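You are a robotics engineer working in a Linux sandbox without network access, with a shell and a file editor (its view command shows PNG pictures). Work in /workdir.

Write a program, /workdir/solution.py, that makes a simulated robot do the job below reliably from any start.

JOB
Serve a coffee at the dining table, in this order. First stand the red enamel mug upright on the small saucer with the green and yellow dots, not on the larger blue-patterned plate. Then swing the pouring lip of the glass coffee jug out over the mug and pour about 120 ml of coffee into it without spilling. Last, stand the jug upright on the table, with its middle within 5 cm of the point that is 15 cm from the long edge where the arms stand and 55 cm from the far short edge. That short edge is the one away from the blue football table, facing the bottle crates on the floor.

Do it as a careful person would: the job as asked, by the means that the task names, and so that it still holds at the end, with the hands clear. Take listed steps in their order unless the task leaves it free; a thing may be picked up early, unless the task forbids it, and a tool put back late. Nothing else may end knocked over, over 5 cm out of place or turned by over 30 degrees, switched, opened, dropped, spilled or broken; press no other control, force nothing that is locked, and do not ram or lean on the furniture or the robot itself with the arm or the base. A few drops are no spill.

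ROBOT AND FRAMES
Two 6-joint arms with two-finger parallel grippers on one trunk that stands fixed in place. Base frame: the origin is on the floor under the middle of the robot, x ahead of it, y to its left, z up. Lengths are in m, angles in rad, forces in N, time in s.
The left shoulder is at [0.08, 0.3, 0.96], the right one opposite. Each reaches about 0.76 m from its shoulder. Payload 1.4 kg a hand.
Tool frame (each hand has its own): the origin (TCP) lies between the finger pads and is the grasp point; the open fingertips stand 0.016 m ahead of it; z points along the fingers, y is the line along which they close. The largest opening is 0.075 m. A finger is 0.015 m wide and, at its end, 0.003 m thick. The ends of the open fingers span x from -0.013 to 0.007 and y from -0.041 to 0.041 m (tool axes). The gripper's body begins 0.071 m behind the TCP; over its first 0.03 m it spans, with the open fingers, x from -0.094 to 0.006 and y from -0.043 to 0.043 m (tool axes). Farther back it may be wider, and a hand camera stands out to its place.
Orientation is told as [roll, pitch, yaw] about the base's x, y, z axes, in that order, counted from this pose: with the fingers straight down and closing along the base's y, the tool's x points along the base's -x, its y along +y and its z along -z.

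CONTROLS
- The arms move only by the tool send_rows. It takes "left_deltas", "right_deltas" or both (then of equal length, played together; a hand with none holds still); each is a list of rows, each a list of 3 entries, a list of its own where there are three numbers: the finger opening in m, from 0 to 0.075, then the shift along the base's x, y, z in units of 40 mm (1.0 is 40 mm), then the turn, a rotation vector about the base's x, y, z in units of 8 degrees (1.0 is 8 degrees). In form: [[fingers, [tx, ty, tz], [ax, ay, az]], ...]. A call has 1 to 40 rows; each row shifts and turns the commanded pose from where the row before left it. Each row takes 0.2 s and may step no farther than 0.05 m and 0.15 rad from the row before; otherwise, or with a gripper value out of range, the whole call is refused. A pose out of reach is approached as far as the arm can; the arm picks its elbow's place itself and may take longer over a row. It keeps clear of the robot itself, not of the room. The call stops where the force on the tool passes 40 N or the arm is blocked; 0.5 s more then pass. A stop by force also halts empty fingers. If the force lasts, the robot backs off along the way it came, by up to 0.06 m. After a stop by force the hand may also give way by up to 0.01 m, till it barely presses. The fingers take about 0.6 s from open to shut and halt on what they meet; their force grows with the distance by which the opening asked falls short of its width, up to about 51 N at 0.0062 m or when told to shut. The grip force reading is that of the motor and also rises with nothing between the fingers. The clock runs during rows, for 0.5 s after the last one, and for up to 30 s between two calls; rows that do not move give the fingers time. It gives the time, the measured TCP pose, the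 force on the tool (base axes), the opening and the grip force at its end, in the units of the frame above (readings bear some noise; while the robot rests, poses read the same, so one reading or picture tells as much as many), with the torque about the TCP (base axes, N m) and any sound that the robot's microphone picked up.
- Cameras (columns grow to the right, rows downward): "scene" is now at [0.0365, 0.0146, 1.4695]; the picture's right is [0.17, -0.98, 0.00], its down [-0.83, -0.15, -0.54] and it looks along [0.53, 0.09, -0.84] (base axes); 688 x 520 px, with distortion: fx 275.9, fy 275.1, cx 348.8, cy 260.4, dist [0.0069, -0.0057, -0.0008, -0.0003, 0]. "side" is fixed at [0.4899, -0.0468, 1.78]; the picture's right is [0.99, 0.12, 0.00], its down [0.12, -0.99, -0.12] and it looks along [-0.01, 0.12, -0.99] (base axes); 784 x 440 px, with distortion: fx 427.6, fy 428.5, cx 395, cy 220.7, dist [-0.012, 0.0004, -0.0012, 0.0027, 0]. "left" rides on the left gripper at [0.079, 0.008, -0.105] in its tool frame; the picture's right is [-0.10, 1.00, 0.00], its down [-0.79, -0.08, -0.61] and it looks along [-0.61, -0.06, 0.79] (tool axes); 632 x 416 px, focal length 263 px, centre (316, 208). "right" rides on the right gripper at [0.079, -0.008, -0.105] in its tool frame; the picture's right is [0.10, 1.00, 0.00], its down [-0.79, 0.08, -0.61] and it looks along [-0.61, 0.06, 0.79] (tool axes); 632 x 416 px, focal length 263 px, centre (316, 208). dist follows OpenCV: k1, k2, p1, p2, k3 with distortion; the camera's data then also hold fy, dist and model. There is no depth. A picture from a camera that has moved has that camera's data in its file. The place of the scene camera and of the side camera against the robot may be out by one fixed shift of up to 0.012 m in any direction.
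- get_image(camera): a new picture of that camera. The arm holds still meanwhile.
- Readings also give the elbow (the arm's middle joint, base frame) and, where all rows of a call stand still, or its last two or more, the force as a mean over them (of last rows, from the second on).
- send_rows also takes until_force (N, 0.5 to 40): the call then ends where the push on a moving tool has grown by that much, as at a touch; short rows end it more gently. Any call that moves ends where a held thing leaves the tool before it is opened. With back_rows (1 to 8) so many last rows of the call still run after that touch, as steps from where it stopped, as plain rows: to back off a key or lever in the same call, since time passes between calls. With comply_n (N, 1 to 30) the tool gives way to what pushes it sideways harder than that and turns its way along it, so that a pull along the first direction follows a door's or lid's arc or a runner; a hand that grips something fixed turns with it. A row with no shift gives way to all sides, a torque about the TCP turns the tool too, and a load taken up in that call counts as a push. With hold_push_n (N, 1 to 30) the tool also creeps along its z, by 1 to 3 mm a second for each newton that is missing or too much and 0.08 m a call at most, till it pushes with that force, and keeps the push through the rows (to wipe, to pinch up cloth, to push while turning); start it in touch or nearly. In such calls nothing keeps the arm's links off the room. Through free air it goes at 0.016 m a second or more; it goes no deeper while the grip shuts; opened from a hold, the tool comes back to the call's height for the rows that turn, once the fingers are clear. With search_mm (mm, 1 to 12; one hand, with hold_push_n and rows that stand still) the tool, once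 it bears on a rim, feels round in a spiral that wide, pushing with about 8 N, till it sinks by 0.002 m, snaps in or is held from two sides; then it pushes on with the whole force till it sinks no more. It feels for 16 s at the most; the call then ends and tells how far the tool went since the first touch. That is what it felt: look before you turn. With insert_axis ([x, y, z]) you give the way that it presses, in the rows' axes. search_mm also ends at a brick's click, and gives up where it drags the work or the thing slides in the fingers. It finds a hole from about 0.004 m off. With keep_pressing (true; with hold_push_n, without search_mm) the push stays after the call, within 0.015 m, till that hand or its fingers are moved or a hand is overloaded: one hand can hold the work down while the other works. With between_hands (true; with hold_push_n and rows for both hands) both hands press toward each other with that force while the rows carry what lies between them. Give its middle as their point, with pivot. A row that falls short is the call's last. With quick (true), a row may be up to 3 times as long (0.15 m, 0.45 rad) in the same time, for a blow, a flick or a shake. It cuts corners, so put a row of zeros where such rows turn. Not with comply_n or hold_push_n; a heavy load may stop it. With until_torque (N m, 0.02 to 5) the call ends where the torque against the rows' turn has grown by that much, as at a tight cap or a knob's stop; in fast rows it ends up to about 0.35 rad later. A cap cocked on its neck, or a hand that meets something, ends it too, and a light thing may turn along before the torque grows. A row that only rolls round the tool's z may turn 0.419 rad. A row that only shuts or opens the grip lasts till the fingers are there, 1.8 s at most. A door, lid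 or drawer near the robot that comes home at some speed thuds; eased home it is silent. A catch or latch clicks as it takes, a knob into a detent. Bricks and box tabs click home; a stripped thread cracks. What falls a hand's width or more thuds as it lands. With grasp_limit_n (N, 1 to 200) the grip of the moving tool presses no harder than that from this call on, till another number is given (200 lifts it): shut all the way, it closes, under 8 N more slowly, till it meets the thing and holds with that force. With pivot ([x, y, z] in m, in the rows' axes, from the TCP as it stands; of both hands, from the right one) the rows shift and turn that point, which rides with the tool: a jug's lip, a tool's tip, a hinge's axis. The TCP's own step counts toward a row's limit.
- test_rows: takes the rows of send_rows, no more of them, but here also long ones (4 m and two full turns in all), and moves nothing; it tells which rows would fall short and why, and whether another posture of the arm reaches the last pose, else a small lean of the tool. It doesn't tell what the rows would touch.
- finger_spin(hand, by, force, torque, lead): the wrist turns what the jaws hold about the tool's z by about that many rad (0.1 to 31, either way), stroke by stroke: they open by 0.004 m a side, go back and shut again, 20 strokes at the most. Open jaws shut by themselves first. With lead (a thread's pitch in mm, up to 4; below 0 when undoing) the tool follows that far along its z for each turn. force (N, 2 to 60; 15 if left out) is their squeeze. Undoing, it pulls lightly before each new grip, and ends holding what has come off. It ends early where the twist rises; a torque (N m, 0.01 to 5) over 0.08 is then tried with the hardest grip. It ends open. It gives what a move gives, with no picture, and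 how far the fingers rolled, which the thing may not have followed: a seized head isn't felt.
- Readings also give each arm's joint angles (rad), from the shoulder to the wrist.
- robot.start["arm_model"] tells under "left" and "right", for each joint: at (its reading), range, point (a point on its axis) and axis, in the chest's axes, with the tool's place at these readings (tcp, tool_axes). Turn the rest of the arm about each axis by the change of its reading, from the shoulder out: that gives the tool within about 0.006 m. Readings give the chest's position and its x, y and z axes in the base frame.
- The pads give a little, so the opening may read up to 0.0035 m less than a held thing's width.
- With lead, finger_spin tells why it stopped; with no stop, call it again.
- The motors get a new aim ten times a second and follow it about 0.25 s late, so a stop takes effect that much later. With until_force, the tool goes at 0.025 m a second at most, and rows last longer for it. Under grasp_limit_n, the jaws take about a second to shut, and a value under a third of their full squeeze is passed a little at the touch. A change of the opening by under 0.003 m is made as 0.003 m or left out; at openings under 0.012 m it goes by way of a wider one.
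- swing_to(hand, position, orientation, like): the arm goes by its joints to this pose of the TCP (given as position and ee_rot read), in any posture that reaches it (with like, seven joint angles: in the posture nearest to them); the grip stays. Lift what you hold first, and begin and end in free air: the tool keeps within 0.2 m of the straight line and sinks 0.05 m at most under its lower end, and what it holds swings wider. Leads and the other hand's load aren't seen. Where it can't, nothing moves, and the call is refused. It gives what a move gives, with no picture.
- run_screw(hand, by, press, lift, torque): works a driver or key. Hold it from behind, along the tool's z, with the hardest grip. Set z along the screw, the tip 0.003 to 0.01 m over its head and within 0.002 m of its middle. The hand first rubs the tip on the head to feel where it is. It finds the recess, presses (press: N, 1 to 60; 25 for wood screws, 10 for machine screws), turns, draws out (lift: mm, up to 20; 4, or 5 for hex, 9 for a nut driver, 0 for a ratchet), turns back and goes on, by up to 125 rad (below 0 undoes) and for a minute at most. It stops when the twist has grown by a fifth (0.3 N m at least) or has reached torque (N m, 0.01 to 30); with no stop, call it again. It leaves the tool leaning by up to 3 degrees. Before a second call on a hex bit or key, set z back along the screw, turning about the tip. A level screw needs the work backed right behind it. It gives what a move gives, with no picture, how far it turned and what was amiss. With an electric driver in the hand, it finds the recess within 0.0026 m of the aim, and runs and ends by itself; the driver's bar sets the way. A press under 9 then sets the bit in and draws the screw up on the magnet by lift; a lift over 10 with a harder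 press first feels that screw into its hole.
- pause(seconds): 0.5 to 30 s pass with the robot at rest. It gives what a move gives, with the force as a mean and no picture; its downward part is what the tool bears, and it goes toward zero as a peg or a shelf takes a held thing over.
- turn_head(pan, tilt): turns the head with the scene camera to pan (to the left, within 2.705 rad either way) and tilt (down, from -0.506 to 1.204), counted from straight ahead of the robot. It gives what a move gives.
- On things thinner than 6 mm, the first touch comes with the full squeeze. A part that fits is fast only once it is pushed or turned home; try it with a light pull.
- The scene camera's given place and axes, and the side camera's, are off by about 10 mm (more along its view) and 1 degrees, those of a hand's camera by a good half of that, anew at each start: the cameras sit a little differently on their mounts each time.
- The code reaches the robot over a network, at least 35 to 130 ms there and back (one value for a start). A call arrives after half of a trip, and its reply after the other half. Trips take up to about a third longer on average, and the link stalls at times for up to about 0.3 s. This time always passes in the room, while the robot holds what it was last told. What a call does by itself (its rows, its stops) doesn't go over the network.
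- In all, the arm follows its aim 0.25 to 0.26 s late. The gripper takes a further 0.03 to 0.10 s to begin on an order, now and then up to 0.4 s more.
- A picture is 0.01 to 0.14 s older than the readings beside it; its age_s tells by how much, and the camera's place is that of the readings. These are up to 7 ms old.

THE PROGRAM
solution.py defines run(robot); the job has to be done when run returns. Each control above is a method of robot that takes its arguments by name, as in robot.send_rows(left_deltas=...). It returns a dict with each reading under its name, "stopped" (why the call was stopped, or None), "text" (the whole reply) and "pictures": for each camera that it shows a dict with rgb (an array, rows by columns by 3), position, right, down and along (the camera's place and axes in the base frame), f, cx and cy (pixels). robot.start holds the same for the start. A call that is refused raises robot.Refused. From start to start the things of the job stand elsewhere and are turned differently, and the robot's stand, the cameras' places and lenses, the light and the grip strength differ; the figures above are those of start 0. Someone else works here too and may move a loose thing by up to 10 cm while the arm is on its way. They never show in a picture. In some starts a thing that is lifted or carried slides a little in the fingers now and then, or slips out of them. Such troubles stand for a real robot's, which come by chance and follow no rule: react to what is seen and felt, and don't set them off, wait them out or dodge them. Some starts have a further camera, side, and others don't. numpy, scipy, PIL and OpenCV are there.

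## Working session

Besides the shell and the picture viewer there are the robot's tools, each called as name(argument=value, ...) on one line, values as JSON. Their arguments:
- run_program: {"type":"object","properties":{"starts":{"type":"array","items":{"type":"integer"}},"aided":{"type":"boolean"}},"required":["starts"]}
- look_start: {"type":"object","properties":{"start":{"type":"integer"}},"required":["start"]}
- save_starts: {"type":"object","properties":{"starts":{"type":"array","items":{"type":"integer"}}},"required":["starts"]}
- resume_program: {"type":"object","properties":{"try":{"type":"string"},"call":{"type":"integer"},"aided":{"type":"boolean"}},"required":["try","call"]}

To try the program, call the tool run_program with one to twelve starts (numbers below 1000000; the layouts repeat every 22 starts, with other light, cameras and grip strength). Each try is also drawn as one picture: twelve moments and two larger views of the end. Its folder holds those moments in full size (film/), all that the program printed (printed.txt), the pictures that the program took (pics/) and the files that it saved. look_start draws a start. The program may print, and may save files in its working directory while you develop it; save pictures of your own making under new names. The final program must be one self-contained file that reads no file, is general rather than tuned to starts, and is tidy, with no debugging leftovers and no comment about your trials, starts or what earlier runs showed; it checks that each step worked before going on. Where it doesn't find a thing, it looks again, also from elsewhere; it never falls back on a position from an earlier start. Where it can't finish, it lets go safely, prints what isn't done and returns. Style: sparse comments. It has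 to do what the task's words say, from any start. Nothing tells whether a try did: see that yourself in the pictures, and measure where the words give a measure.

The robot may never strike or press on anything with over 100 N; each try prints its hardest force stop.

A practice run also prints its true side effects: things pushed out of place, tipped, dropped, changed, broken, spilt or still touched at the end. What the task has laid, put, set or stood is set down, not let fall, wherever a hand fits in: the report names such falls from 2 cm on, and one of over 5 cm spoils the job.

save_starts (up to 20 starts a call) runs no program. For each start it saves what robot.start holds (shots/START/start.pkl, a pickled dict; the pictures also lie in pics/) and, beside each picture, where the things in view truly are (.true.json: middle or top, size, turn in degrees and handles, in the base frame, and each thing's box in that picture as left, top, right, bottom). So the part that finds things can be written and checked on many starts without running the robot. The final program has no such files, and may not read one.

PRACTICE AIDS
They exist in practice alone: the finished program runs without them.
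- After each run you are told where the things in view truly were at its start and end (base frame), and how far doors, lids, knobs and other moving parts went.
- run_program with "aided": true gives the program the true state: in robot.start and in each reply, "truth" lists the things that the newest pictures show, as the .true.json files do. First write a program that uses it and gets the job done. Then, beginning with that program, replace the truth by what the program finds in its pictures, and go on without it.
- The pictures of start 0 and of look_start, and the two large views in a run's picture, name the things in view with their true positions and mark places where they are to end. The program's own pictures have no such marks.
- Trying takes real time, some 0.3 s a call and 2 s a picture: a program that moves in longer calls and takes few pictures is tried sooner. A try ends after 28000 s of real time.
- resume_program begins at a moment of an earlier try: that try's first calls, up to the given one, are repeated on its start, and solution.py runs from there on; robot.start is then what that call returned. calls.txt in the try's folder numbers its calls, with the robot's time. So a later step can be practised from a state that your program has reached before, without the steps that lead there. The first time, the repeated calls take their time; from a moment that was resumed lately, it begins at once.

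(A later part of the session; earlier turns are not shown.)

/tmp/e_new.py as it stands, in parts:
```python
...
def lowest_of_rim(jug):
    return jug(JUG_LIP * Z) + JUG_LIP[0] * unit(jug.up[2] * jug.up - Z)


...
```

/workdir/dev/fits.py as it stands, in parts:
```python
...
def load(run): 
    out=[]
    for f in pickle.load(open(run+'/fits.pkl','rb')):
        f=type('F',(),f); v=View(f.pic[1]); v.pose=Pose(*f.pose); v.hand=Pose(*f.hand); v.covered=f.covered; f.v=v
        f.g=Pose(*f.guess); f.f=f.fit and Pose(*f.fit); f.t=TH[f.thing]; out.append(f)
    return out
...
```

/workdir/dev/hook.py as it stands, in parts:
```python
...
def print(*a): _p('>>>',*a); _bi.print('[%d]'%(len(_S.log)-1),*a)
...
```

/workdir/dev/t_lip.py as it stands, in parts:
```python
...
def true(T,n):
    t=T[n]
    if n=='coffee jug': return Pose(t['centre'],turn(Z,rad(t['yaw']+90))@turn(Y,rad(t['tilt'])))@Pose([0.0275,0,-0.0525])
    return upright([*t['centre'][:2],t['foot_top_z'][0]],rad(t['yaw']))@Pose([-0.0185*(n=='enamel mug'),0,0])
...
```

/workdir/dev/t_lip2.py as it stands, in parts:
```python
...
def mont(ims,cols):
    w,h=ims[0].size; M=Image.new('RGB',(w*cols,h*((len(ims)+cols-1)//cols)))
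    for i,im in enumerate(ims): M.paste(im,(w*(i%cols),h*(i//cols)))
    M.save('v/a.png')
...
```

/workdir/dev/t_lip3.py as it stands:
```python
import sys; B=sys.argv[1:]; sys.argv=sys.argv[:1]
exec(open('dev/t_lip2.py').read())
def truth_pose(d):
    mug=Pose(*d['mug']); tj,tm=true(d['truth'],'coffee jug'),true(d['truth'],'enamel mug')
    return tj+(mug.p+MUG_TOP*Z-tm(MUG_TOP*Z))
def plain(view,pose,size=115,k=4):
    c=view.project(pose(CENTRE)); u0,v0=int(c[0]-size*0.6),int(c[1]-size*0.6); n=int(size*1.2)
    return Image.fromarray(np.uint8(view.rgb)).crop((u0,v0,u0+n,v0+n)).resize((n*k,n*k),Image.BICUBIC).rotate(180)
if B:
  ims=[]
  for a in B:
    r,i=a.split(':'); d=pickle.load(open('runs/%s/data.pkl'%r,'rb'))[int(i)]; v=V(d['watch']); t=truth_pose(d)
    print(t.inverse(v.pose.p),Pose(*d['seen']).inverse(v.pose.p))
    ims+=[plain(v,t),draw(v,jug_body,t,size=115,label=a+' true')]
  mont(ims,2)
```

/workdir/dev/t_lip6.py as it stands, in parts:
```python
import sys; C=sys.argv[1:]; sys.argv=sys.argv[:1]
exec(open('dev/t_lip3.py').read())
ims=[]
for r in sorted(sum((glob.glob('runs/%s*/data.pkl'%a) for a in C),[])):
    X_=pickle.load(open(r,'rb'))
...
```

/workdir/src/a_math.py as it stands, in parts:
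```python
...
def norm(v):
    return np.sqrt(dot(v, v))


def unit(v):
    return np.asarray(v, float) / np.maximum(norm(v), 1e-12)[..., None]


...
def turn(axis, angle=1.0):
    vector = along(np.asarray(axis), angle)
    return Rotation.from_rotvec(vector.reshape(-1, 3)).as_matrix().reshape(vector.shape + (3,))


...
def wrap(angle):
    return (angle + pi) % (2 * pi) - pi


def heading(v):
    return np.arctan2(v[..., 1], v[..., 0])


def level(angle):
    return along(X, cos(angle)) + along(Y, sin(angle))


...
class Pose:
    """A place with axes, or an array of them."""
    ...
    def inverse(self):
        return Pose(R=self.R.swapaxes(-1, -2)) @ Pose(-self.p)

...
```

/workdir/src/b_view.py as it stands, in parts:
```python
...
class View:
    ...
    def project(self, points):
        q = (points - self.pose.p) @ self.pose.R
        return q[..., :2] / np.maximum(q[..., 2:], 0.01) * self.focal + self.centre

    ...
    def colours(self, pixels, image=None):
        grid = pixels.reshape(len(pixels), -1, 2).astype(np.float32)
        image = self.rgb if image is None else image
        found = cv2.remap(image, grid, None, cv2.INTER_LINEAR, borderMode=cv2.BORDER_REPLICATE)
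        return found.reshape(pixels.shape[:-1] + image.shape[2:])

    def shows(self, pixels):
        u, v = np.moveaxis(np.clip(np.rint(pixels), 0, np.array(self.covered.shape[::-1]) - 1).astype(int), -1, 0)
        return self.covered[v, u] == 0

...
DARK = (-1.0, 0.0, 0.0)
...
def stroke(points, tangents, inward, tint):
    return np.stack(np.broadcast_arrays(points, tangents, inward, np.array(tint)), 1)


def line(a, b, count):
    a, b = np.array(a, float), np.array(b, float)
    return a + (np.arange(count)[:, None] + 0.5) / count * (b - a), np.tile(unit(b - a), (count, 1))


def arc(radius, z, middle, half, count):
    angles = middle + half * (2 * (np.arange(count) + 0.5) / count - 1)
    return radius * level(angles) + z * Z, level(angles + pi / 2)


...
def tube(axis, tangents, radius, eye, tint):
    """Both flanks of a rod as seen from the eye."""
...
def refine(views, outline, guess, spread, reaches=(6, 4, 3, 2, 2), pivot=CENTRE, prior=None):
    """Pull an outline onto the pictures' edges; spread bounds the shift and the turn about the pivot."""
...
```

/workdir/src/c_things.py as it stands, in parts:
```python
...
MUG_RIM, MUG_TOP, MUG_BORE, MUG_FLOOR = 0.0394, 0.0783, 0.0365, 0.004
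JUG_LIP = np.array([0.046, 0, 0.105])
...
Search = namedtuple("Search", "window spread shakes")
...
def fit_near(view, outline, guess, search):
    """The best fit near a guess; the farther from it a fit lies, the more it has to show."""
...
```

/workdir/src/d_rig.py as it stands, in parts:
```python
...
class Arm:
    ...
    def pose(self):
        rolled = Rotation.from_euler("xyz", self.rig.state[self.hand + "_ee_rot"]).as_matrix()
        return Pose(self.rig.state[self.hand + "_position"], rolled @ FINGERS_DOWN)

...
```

View /workdir/v/a.png

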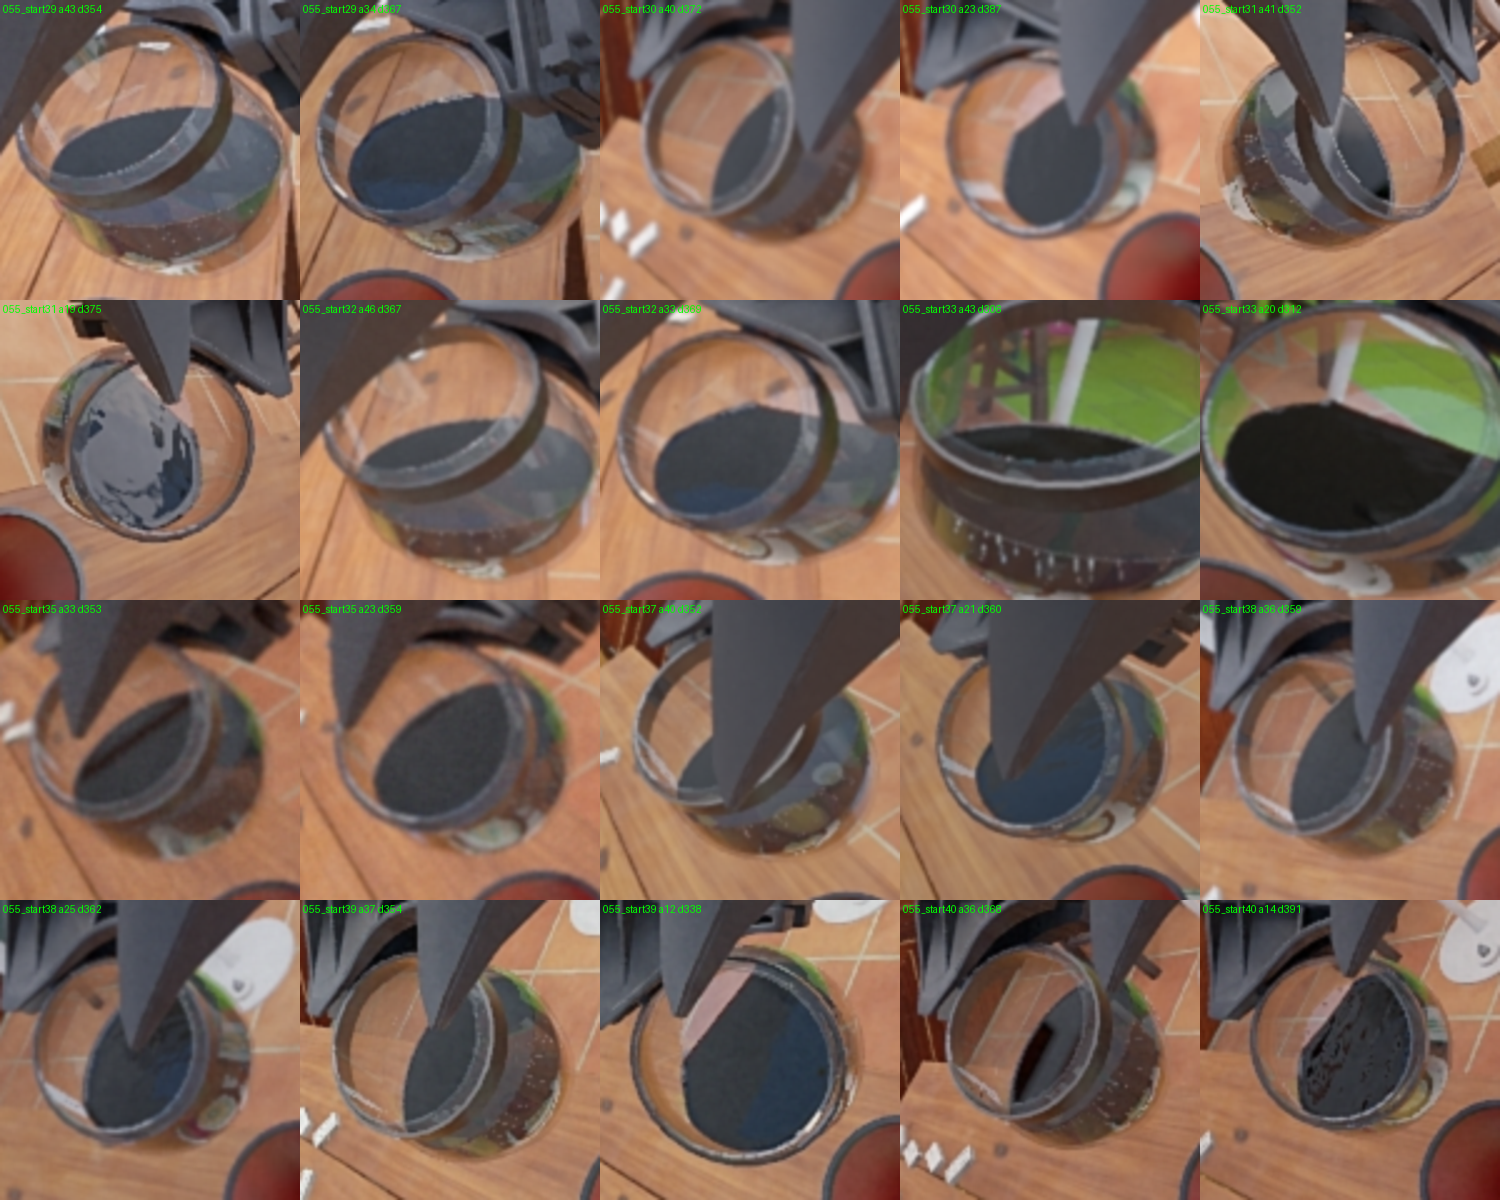

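```bash
cd /workdir && grep -n "SOOTY" old/src4/*.py | head -3; cat > dev/t_lip7.py <<'EOF'
import sys; C=sys.argv[1:]; sys.argv=sys.argv[:1]
exec(open('dev/t_lip3.py').read())
import matplotlib; matplotlib.use('Agg'); import matplotlib.pyplot as plt
fig,ax=plt.subplots(2,2,figsize=(15,10))
def ring_only(eye):
    f=heading(eye); return np.vstack([stroke(*arc(0.0511,0.1011,f+pi,1.7,30),-level(f+pi+np.linspace(-1.7,1.7,30)),DARK)])
for r in sorted(sum((glob.glob('runs/%s*/data.pkl'%a) for a in C),[])):
    X_=pickle.load(open(r,'rb'))
    for i,d in enumerate(X_[:3:2]):
        v=V(d['watch']); t=truth_pose(d)
        t=refine([v],ring_only,t,[0.0015]*3+[0.001]*3,(4,3,2,2),pivot=0.1*Z).pose
        e=t.inverse(v.pose.p); f=heading(e); rr=np.arange(0.03,0.066,0.0005)
        for k,mid in enumerate((f,f+pi)):
            pts=rr[:,None,None]*level(mid+np.linspace(-.5,.5,15))+0.1013*Z; px=v.project(t(pts)); c=v.colours(px)[...,0]; w=v.shows(px).all(0)
            if w.sum()>4: ax[i,k].plot(rr*1e3,np.log(c[:,w].mean(1)),label='%s a%d'%(r[14:16],deg(np.arccos(unit(e-0.1*Z)[2]))))
for a in ax.ravel(): a.legend(fontsize=8); a.grid()
plt.tight_layout(); plt.savefig('v/a.png',dpi=90)
EOF
python3 dev/t_lip7.py 055
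```

```text
old/src4/b_view.py:53:SOOTY = (-0.15, -0.25, -0.6)
old/src4/c_things.py:34:    return np.vstack([stroke(*arc(0.0502, 0.0863, facing, near, 16), Z, SOOTY),
old/src4/c_things.py:35:                      stroke(*arc(0.0502, 0.1013, facing, near, 16), -Z, SOOTY),Traceback (most recent call last):
  File "/workdir/dev/t_lip7.py", line 3, in <module>
    import matplotlib; matplotlib.use('Agg'); import matplotlib.pyplot as plt
    ^^^^^^^^^^^^^^^^^
ModuleNotFoundError: No module named 'matplotlib'
```

View /workdir/v/a.png

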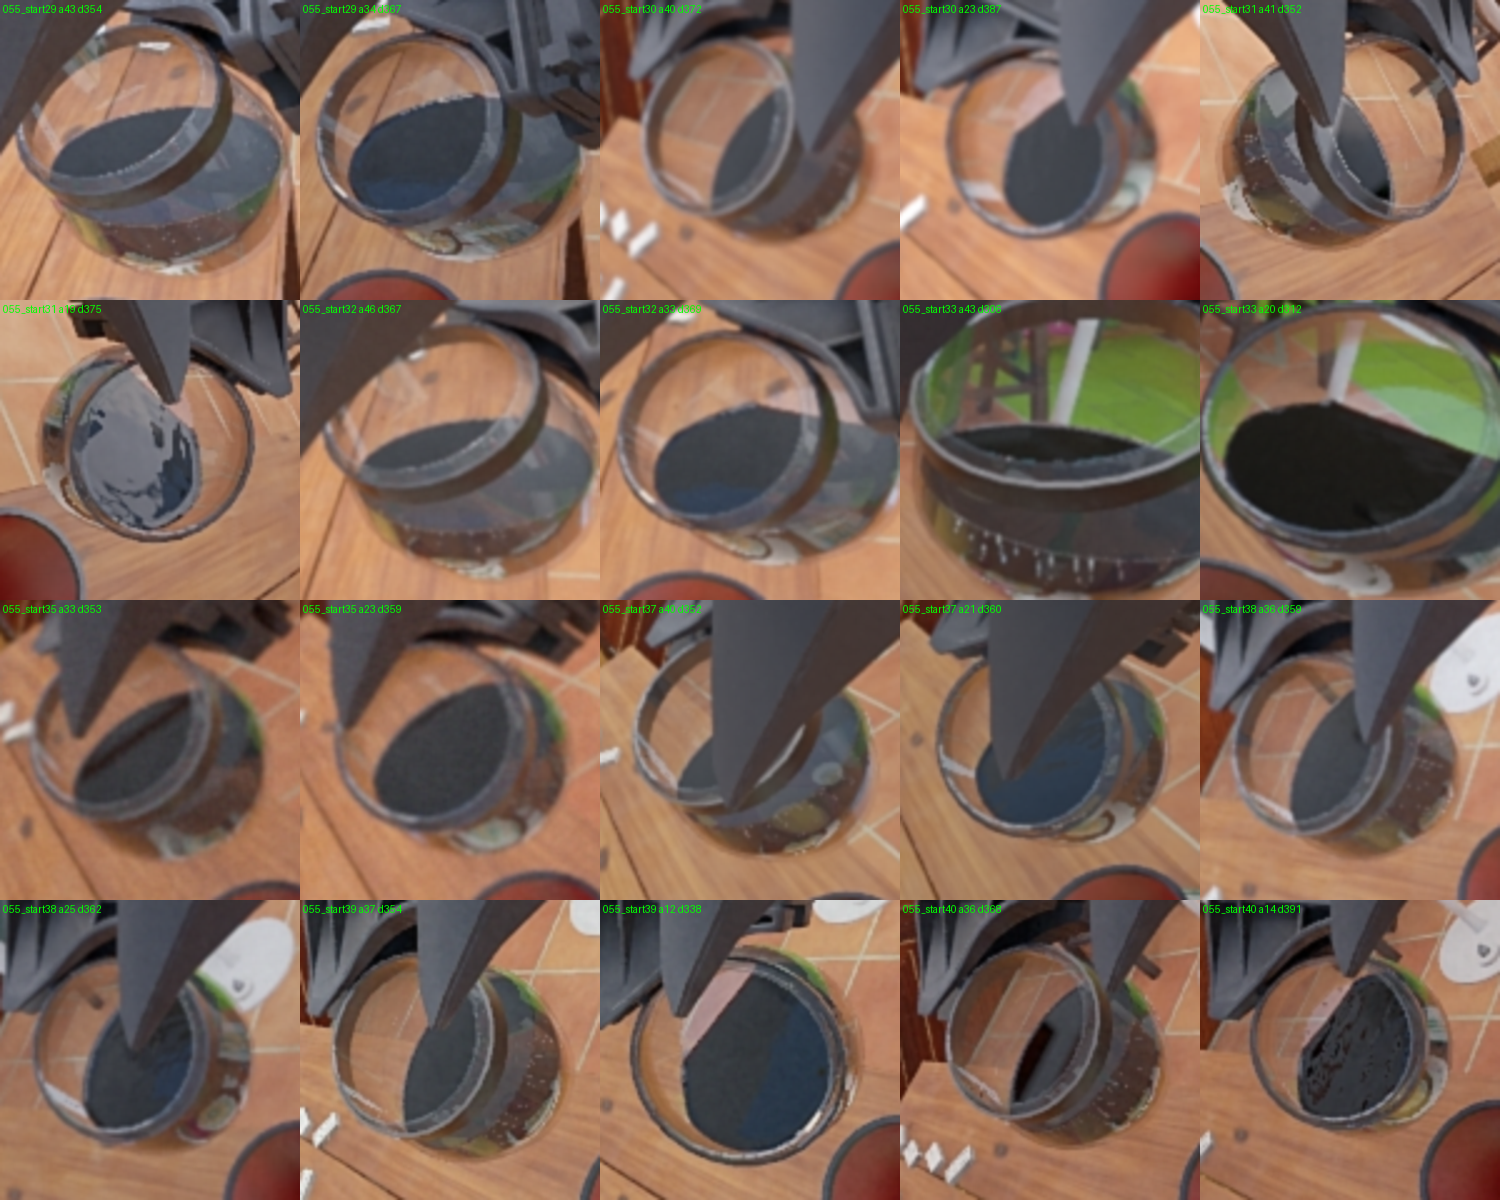

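```bash
cd /workdir && cat > dev/t_lip7.py <<'EOF'
import sys; C=sys.argv[1:]; sys.argv=sys.argv[:1]
exec(open('dev/t_lip3.py').read())
def ring_only(eye):
    f=heading(eye); return np.vstack([stroke(*arc(0.0511,0.1011,f+pi,1.9,30),-level(f+pi+np.linspace(-1.9,1.9,30)),DARK)])
ims=[]
for r in sorted(sum((glob.glob('runs/%s*/data.pkl'%a) for a in C),[])):
    X_=pickle.load(open(r,'rb'))
    for i,d in enumerate(X_[:3:2]):
        v=V(d['watch']); t=truth_pose(d)
        t=refine([v],ring_only,t,[0.002]*3+[0.001]*3,(4,3,2,2),pivot=0.1*Z).pose
        e=t.inverse(v.pose.p); f=heading(e); rr=np.arange(0.028,0.068,0.0003)
        pts=rr[:,None,None]*level(f+np.linspace(-pi,pi,720))+0.1013*Z; px=v.project(t(pts)); c=v.colours(px)
        im=Image.fromarray(np.uint8(np.clip(c*1.5,0,255))); dr=ImageDraw.Draw(im)
        for R in (0.04,0.045,0.05,0.055,0.06):
            for x in range(0,720,45): dr.line([x,(R-0.028)/0.0003,x+5,(R-0.028)/0.0003],fill=(0,255,0) if R==0.05 else (255,255,0))
        x=(wrap(-f)+pi)/2/pi*720; dr.line([x,0,x,12],fill=(255,0,0),width=3)
        dr.text((3,3),'%s a%d'%(r[14:16],deg(np.arccos(unit(e-0.1*Z)[2]))),fill=(0,0,255)); ims.append(im)
mont(ims,2)
EOF
python3 dev/t_lip7.py 055
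```

```text
Traceback (most recent call last):
  File "/workdir/dev/t_lip7.py", line 11, in <module>
    e=t.inverse(v.pose.p); f=heading(e); rr=np.arange(0.028,0.068,0.0003)
      ^^^^^^^^^
AttributeError: 'NoneType' object has no attribute 'inverse'
```

View /workdir/v/a.png

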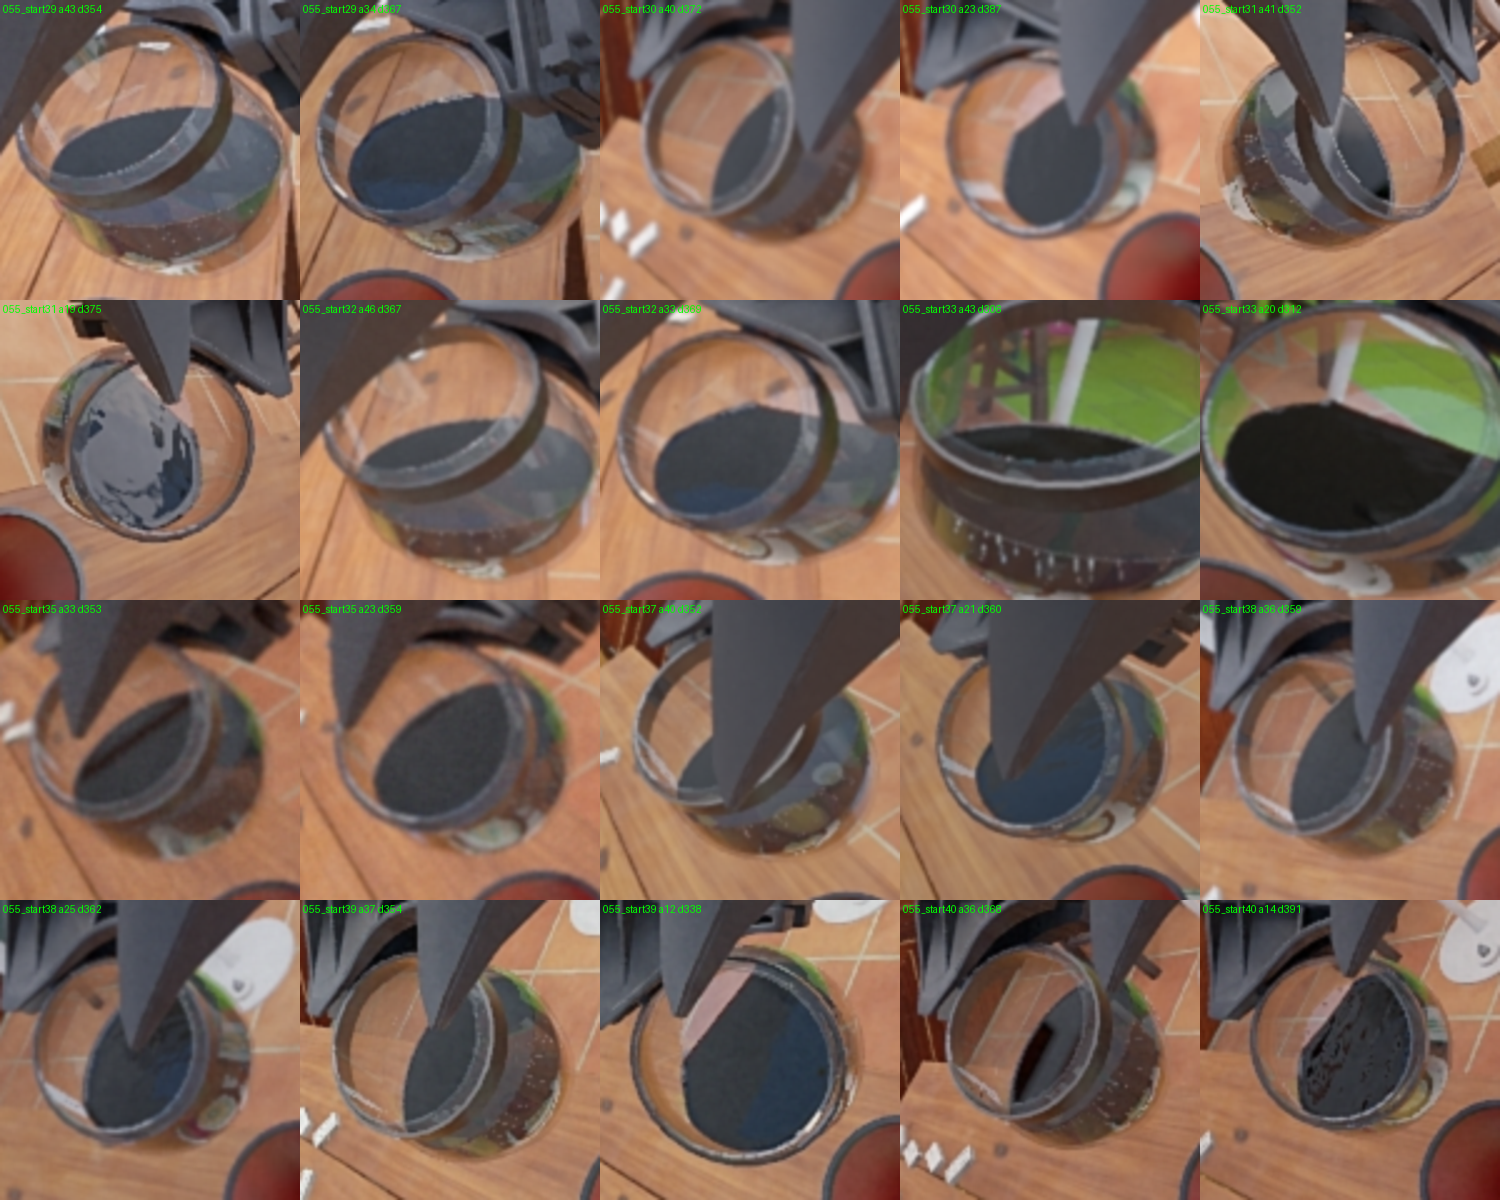

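```bash
cd /workdir && sed -i 's/pivot=0.1\*Z).pose$/pivot=0.1*Z).pose or t/; s/c=v.colours(px)$/c=v.colours(px); c[~v.shows(px)]*=[1,0.8,1]/' dev/t_lip7.py && python3 dev/t_lip7.py 055 && echo ok
```

```text
ok
```

View /workdir/v/a.png

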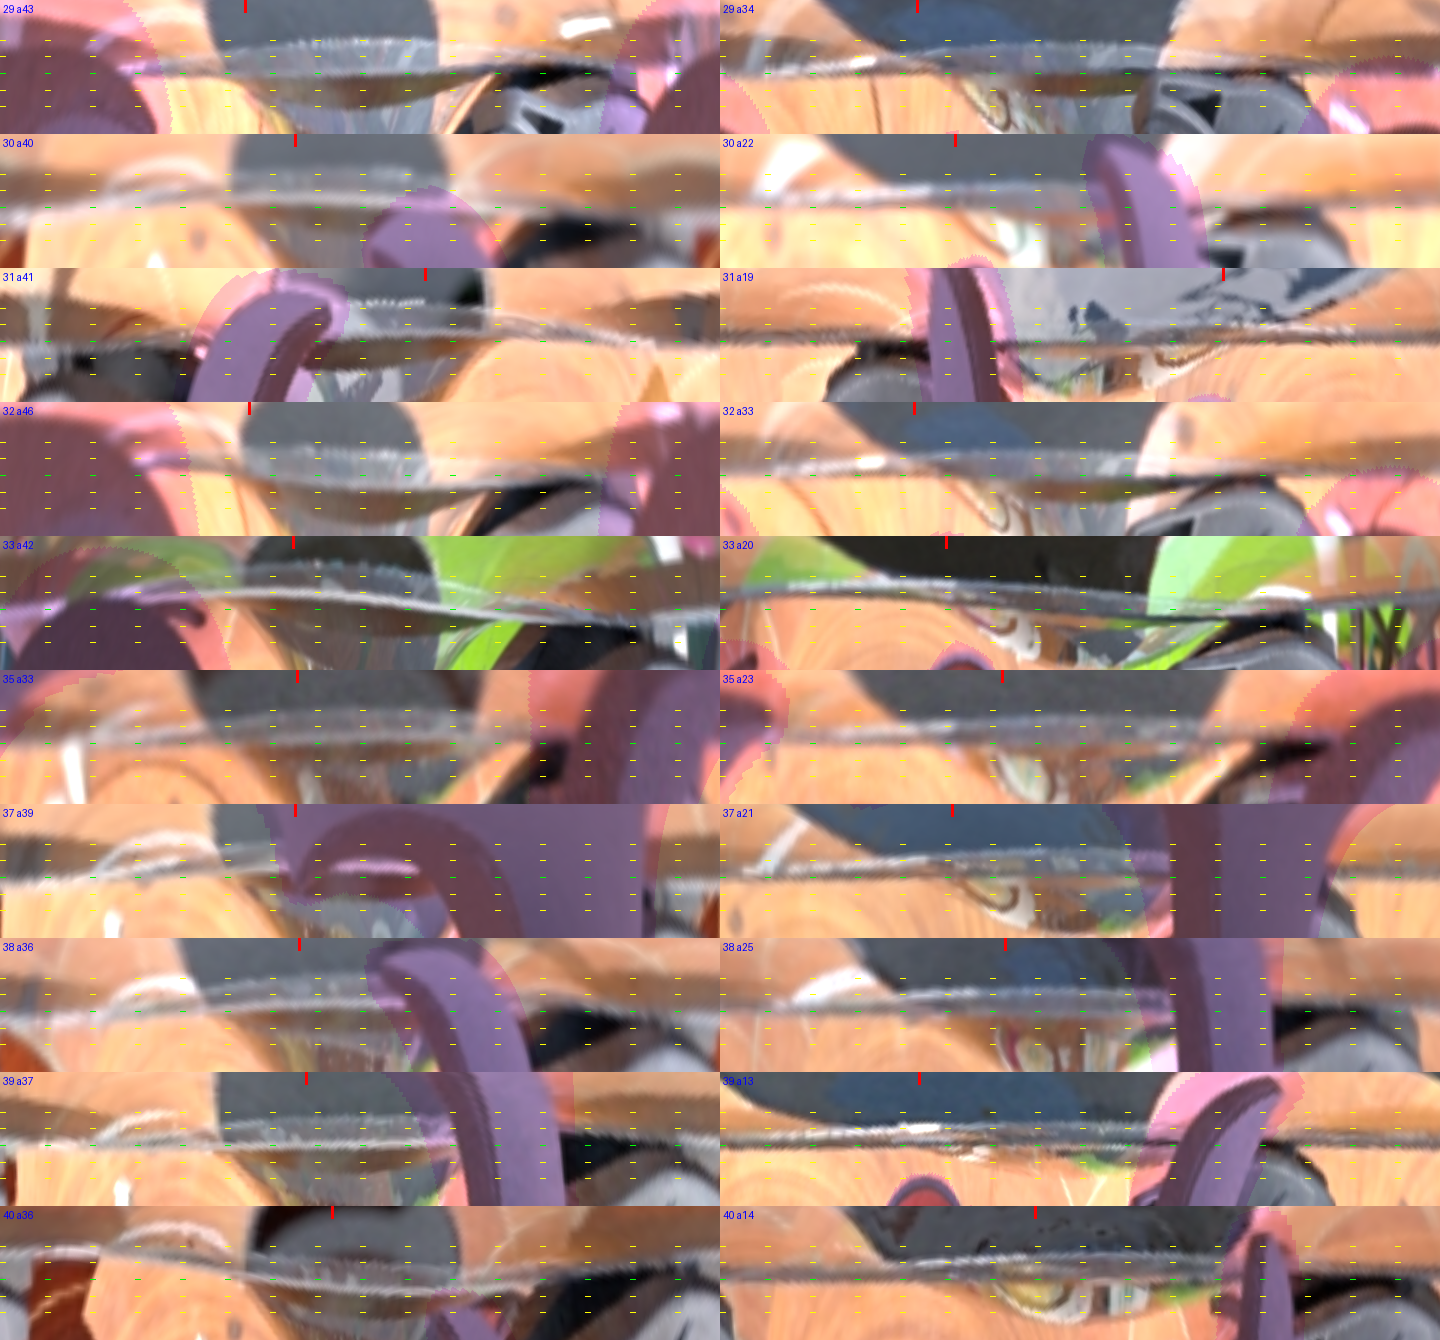

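```bash
cd /workdir && cat > dev/t_lip8.py <<'EOF'
import sys; C=sys.argv[1:]; sys.argv=sys.argv[:1]
exec(open('dev/t_lip3.py').read())
SOOTY=(-0.15,-0.25,-0.6); GREY=(-1.0,0.0,0.8); GREY2=(-1.0,0,1.0)
def rstroke(r,z,mid,half,n,sign,tint):
    p,t=arc(r,z,mid,half,n); return stroke(p,t,sign*unit(p*[1,1,0]),tint)
def mk(parts,tint=GREY,r=0.0509):
    def o(eye):
        f=heading(eye); belly=line(0.01*Z,0.04*Z,5); near=np.arccos(min(0.0502/np.hypot(*eye[:2]),1))-0.25
        P={'r':lambda:rstroke(r,0.1013,f,pi,48,-1,tint),
           'i':lambda:rstroke(0.0472,0.1013,f+pi,1.4,14,1,tint),
           'g':lambda:rstroke(0.0445,0.105,f/2,0.8,10,-1,(-0.4,-0.4,-0.4)),
           'b':lambda:stroke(*arc(0.0457,0.003,f,0.9,10),Z,DARK),
           'y':lambda:tube(*belly,np.interp(belly[0][:,2],[0.01,0.04],[0.0488,0.0559]),eye,DARK),
           'f':lambda:stroke(*arc(0.0502,0.0863,f+pi,1.0,10),Z,DARK),
           'n':lambda:stroke(*arc(0.0502,0.0863,f,0.8,10),Z,SOOTY)}
        return np.vstack([P[k]() for k in parts])
    return o
DATA=[(r,pickle.load(open(r,'rb'))) for r in sorted(sum((glob.glob('runs/%s*/data.pkl'%a) for a in C[0].split(',')),[]))]
def ev(name,o,S=Search(50,np.array([0.008]*3+[0.05]*3),10),verbose=False):
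    E=[]
    for r,X_ in DATA:
        for i,d in enumerate(X_):
            if i not in (0,2,len(X_)-1): continue
            held=Pose(*d['held']); mug=Pose(*d['mug']); tj,tm=true(d['truth'],'coffee jug'),true(d['truth'],'enamel mug')
            rel=tj(JUG_LIP)-tm(MUG_TOP*Z); R=turn(Z,tj.yaw)
            own=(Pose(*d['pose'])+-d['offset'])@Pose(*d['twist']).inverse@held.inverse+(mug.p-d['survey'][0])
            f=fit_near(V(d['watch']),o,own,S); p=f.pose or own
            E.append([min(i,1),*(1e3*(lowest_of_rim(p)-mug.p-MUG_TOP*Z-rel)@R),deg(p.tilt-tj.tilt),f.quality])
            if verbose: print(r[5:16],np.round(E[-1],2))
    E=np.array(E)
    for k in (0,1):
        e=E[E[:,0]==k,1:]; print('%-10s'%name,k,'mean',np.round(e.mean(0),2),'sd',np.round(e.std(0),2),'maxh %.0f'%norm(e[:,:2]).max(),'minq %.2f'%e[:,4].min(),flush=True)
for a in C[1:]: exec(a)
EOF
time python3 dev/t_lip8.py 055 "ev('body',jug_body)" "for p in ('r','rg','ri','rgb','rigb','rigbyf'): ev(p,mk(p))"
```

```text
body       0 mean [-8.14 -4.41 -0.71 -1.64  0.45] sd [ 9.1  11.28  5.67  1.27  0.09] maxh 40 minq 0.27
body       1 mean [-4.07 -2.75 -0.2  -1.29  0.48] sd [4.82 4.46 4.26 2.14 0.08] maxh 14 minq 0.33
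r          0 mean [-2.42 -0.12 -4.27 -0.88  0.47] sd [ 9.58  3.39 20.05  1.83  0.11] maxh 30 minq 0.29
r          1 mean [-0.57 -0.15  1.67 -0.97  0.66] sd [3.25 2.66 2.57 1.57 0.07] maxh 9 minq 0.57
rg         0 mean [ 0.97  0.96  3.5  -1.02  0.49] sd [4.7  2.94 1.97 0.93 0.08] maxh 12 minq 0.36
rg         1 mean [ 0.08 -0.37  2.89 -1.97  0.65] sd [2.84 2.54 2.07 1.57 0.06] maxh 7 minq 0.59
ri         0 mean [-1.31  0.42  0.79 -0.86  0.44] sd [3.39 3.98 2.25 1.66 0.09] maxh 8 minq 0.30
ri         1 mean [-1.51 -0.36  0.84 -1.19  0.61] sd [2.84 2.54 2.39 1.65 0.07] maxh 8 minq 0.48
rgb        0 mean [-1.94  0.76  1.08  0.16  0.48] sd [5.13 4.07 3.27 1.26 0.07] maxh 10 minq 0.40
rgb        1 mean [ 0.3  -0.5   3.13 -2.09  0.64] sd [2.72 2.44 2.49 1.37 0.06] maxh 7 minq 0.57
rigb       0 mean [-2.18  1.12  1.1  -0.86  0.46] sd [4.29 3.8  2.86 0.64 0.06] maxh 11 minq 0.39
rigb       1 mean [-0.56 -0.79  2.33 -2.36  0.6 ] sd [2.4  2.47 2.42 1.36 0.06] maxh 5 minq 0.51
rigbyf     0 mean [-1.81  0.03  1.24 -1.9   0.46] sd [3.66 2.16 2.86 1.02 0.06] maxh 9 minq 0.37
rigbyf     1 mean [-0.47 -0.79  2.39 -2.22  0.56] sd [2.64 2.57 2.8  1.4  0.06] maxh 5 minq 0.46
real	0m42.762s
user	0m41.899s
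sys	0m1.020s
```

```bash
cd /workdir && sed -i 's/def ev(name,o,S=Search(50,np.array(\[0.008\]\*3+\[0.05\]\*3),10),verbose=False):/def ev(name,o,S=Search(50,np.array([0.008]*3+[0.05]*3),10),verbose=False,off=0):\n    dice=np.random.default_rng(1)/; s/f=fit_near(V(d\[.watch.\]),o,own,S)/own=own+off*unit(dice.normal(size=3)*[1,1,0]); f=fit_near(V(d["watch"]),o,own,S)/' dev/t_lip8.py && time python3 dev/t_lip8.py 055 "for p in ('rigb','rigbyf','rigbf','rigbyfn'): ev(p,mk(p),FIRST_LOOK,off=0.03); ev(p,mk(p),Search(70,np.array([0.012]*3+[0.05]*3),10),off=0.03)"
```

```text
rigb       0 mean [-6.93 -0.67 -2.14  0.25  0.48] sd [7.19 6.78 4.38 0.91 0.05] maxh 21 minq 0.41
rigb       1 mean [-0.28 -0.67  2.6  -2.5   0.62] sd [2.55 2.55 2.44 1.45 0.05] maxh 6 minq 0.55
rigb       0 mean [-6.93 -0.93 -1.04 -0.38  0.39] sd [9.63 7.96 5.94 1.63 0.07] maxh 24 minq 0.28
rigb       1 mean [-0.21 -0.74  2.7  -2.31  0.55] sd [3.74 2.37 2.84 1.52 0.05] maxh 10 minq 0.46
rigbyf     0 mean [-2.23  0.47  1.07 -1.73  0.48] sd [5.05 3.19 4.14 1.15 0.05] maxh 10 minq 0.40
rigbyf     1 mean [-0.4  -0.97  2.4  -2.01  0.59] sd [3.43 2.55 3.18 1.44 0.04] maxh 9 minq 0.52
rigbyf     0 mean [-2.04  0.31  1.97 -1.58  0.4 ] sd [10.68  9.39  8.46  1.96  0.06] maxh 30 minq 0.27
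rigbyf     1 mean [-0.62 -0.41  2.39 -2.31  0.52] sd [4.66 2.31 3.87 1.53 0.05] maxh 13 minq 0.43
rigbf      0 mean [-6.52 -0.4  -6.44 -1.98  0.47] sd [ 8.03  2.59 18.5   2.18  0.1 ] maxh 30 minq 0.24
rigbf      1 mean [-0.67 -0.72  2.22 -2.25  0.61] sd [3.41 2.63 3.09 1.58 0.04] maxh 10 minq 0.56
rigbf      0 mean [-5.43 -0.83 -4.99 -2.    0.4 ] sd [ 6.98  6.21 11.9   4.5   0.08] maxh 23 minq 0.24
rigbf      1 mean [ 0.08 -1.36  3.02 -2.31  0.54] sd [3.19 4.33 2.55 1.44 0.04] maxh 18 minq 0.47
rigbyfn    0 mean [ 0.11  1.82  2.49 -2.02  0.49] sd [4.54 4.38 3.42 1.23 0.05] maxh 14 minq 0.40
rigbyfn    1 mean [-1.25 -0.71  1.64 -1.81  0.58] sd [4.25 3.08 3.17 1.91 0.04] maxh 13 minq 0.50
rigbyfn    0 mean [-2.14  2.09  2.41 -1.78  0.4 ] sd [12.55  8.31  6.52  2.17  0.07] maxh 31 minq 0.28
rigbyfn    1 mean [-0.58 -0.46  2.31 -2.26  0.5 ] sd [4.63 2.43 3.75 1.33 0.05] maxh 13 minq 0.39
real	1m28.218s
user	1m26.621s
sys	0m1.673s
```

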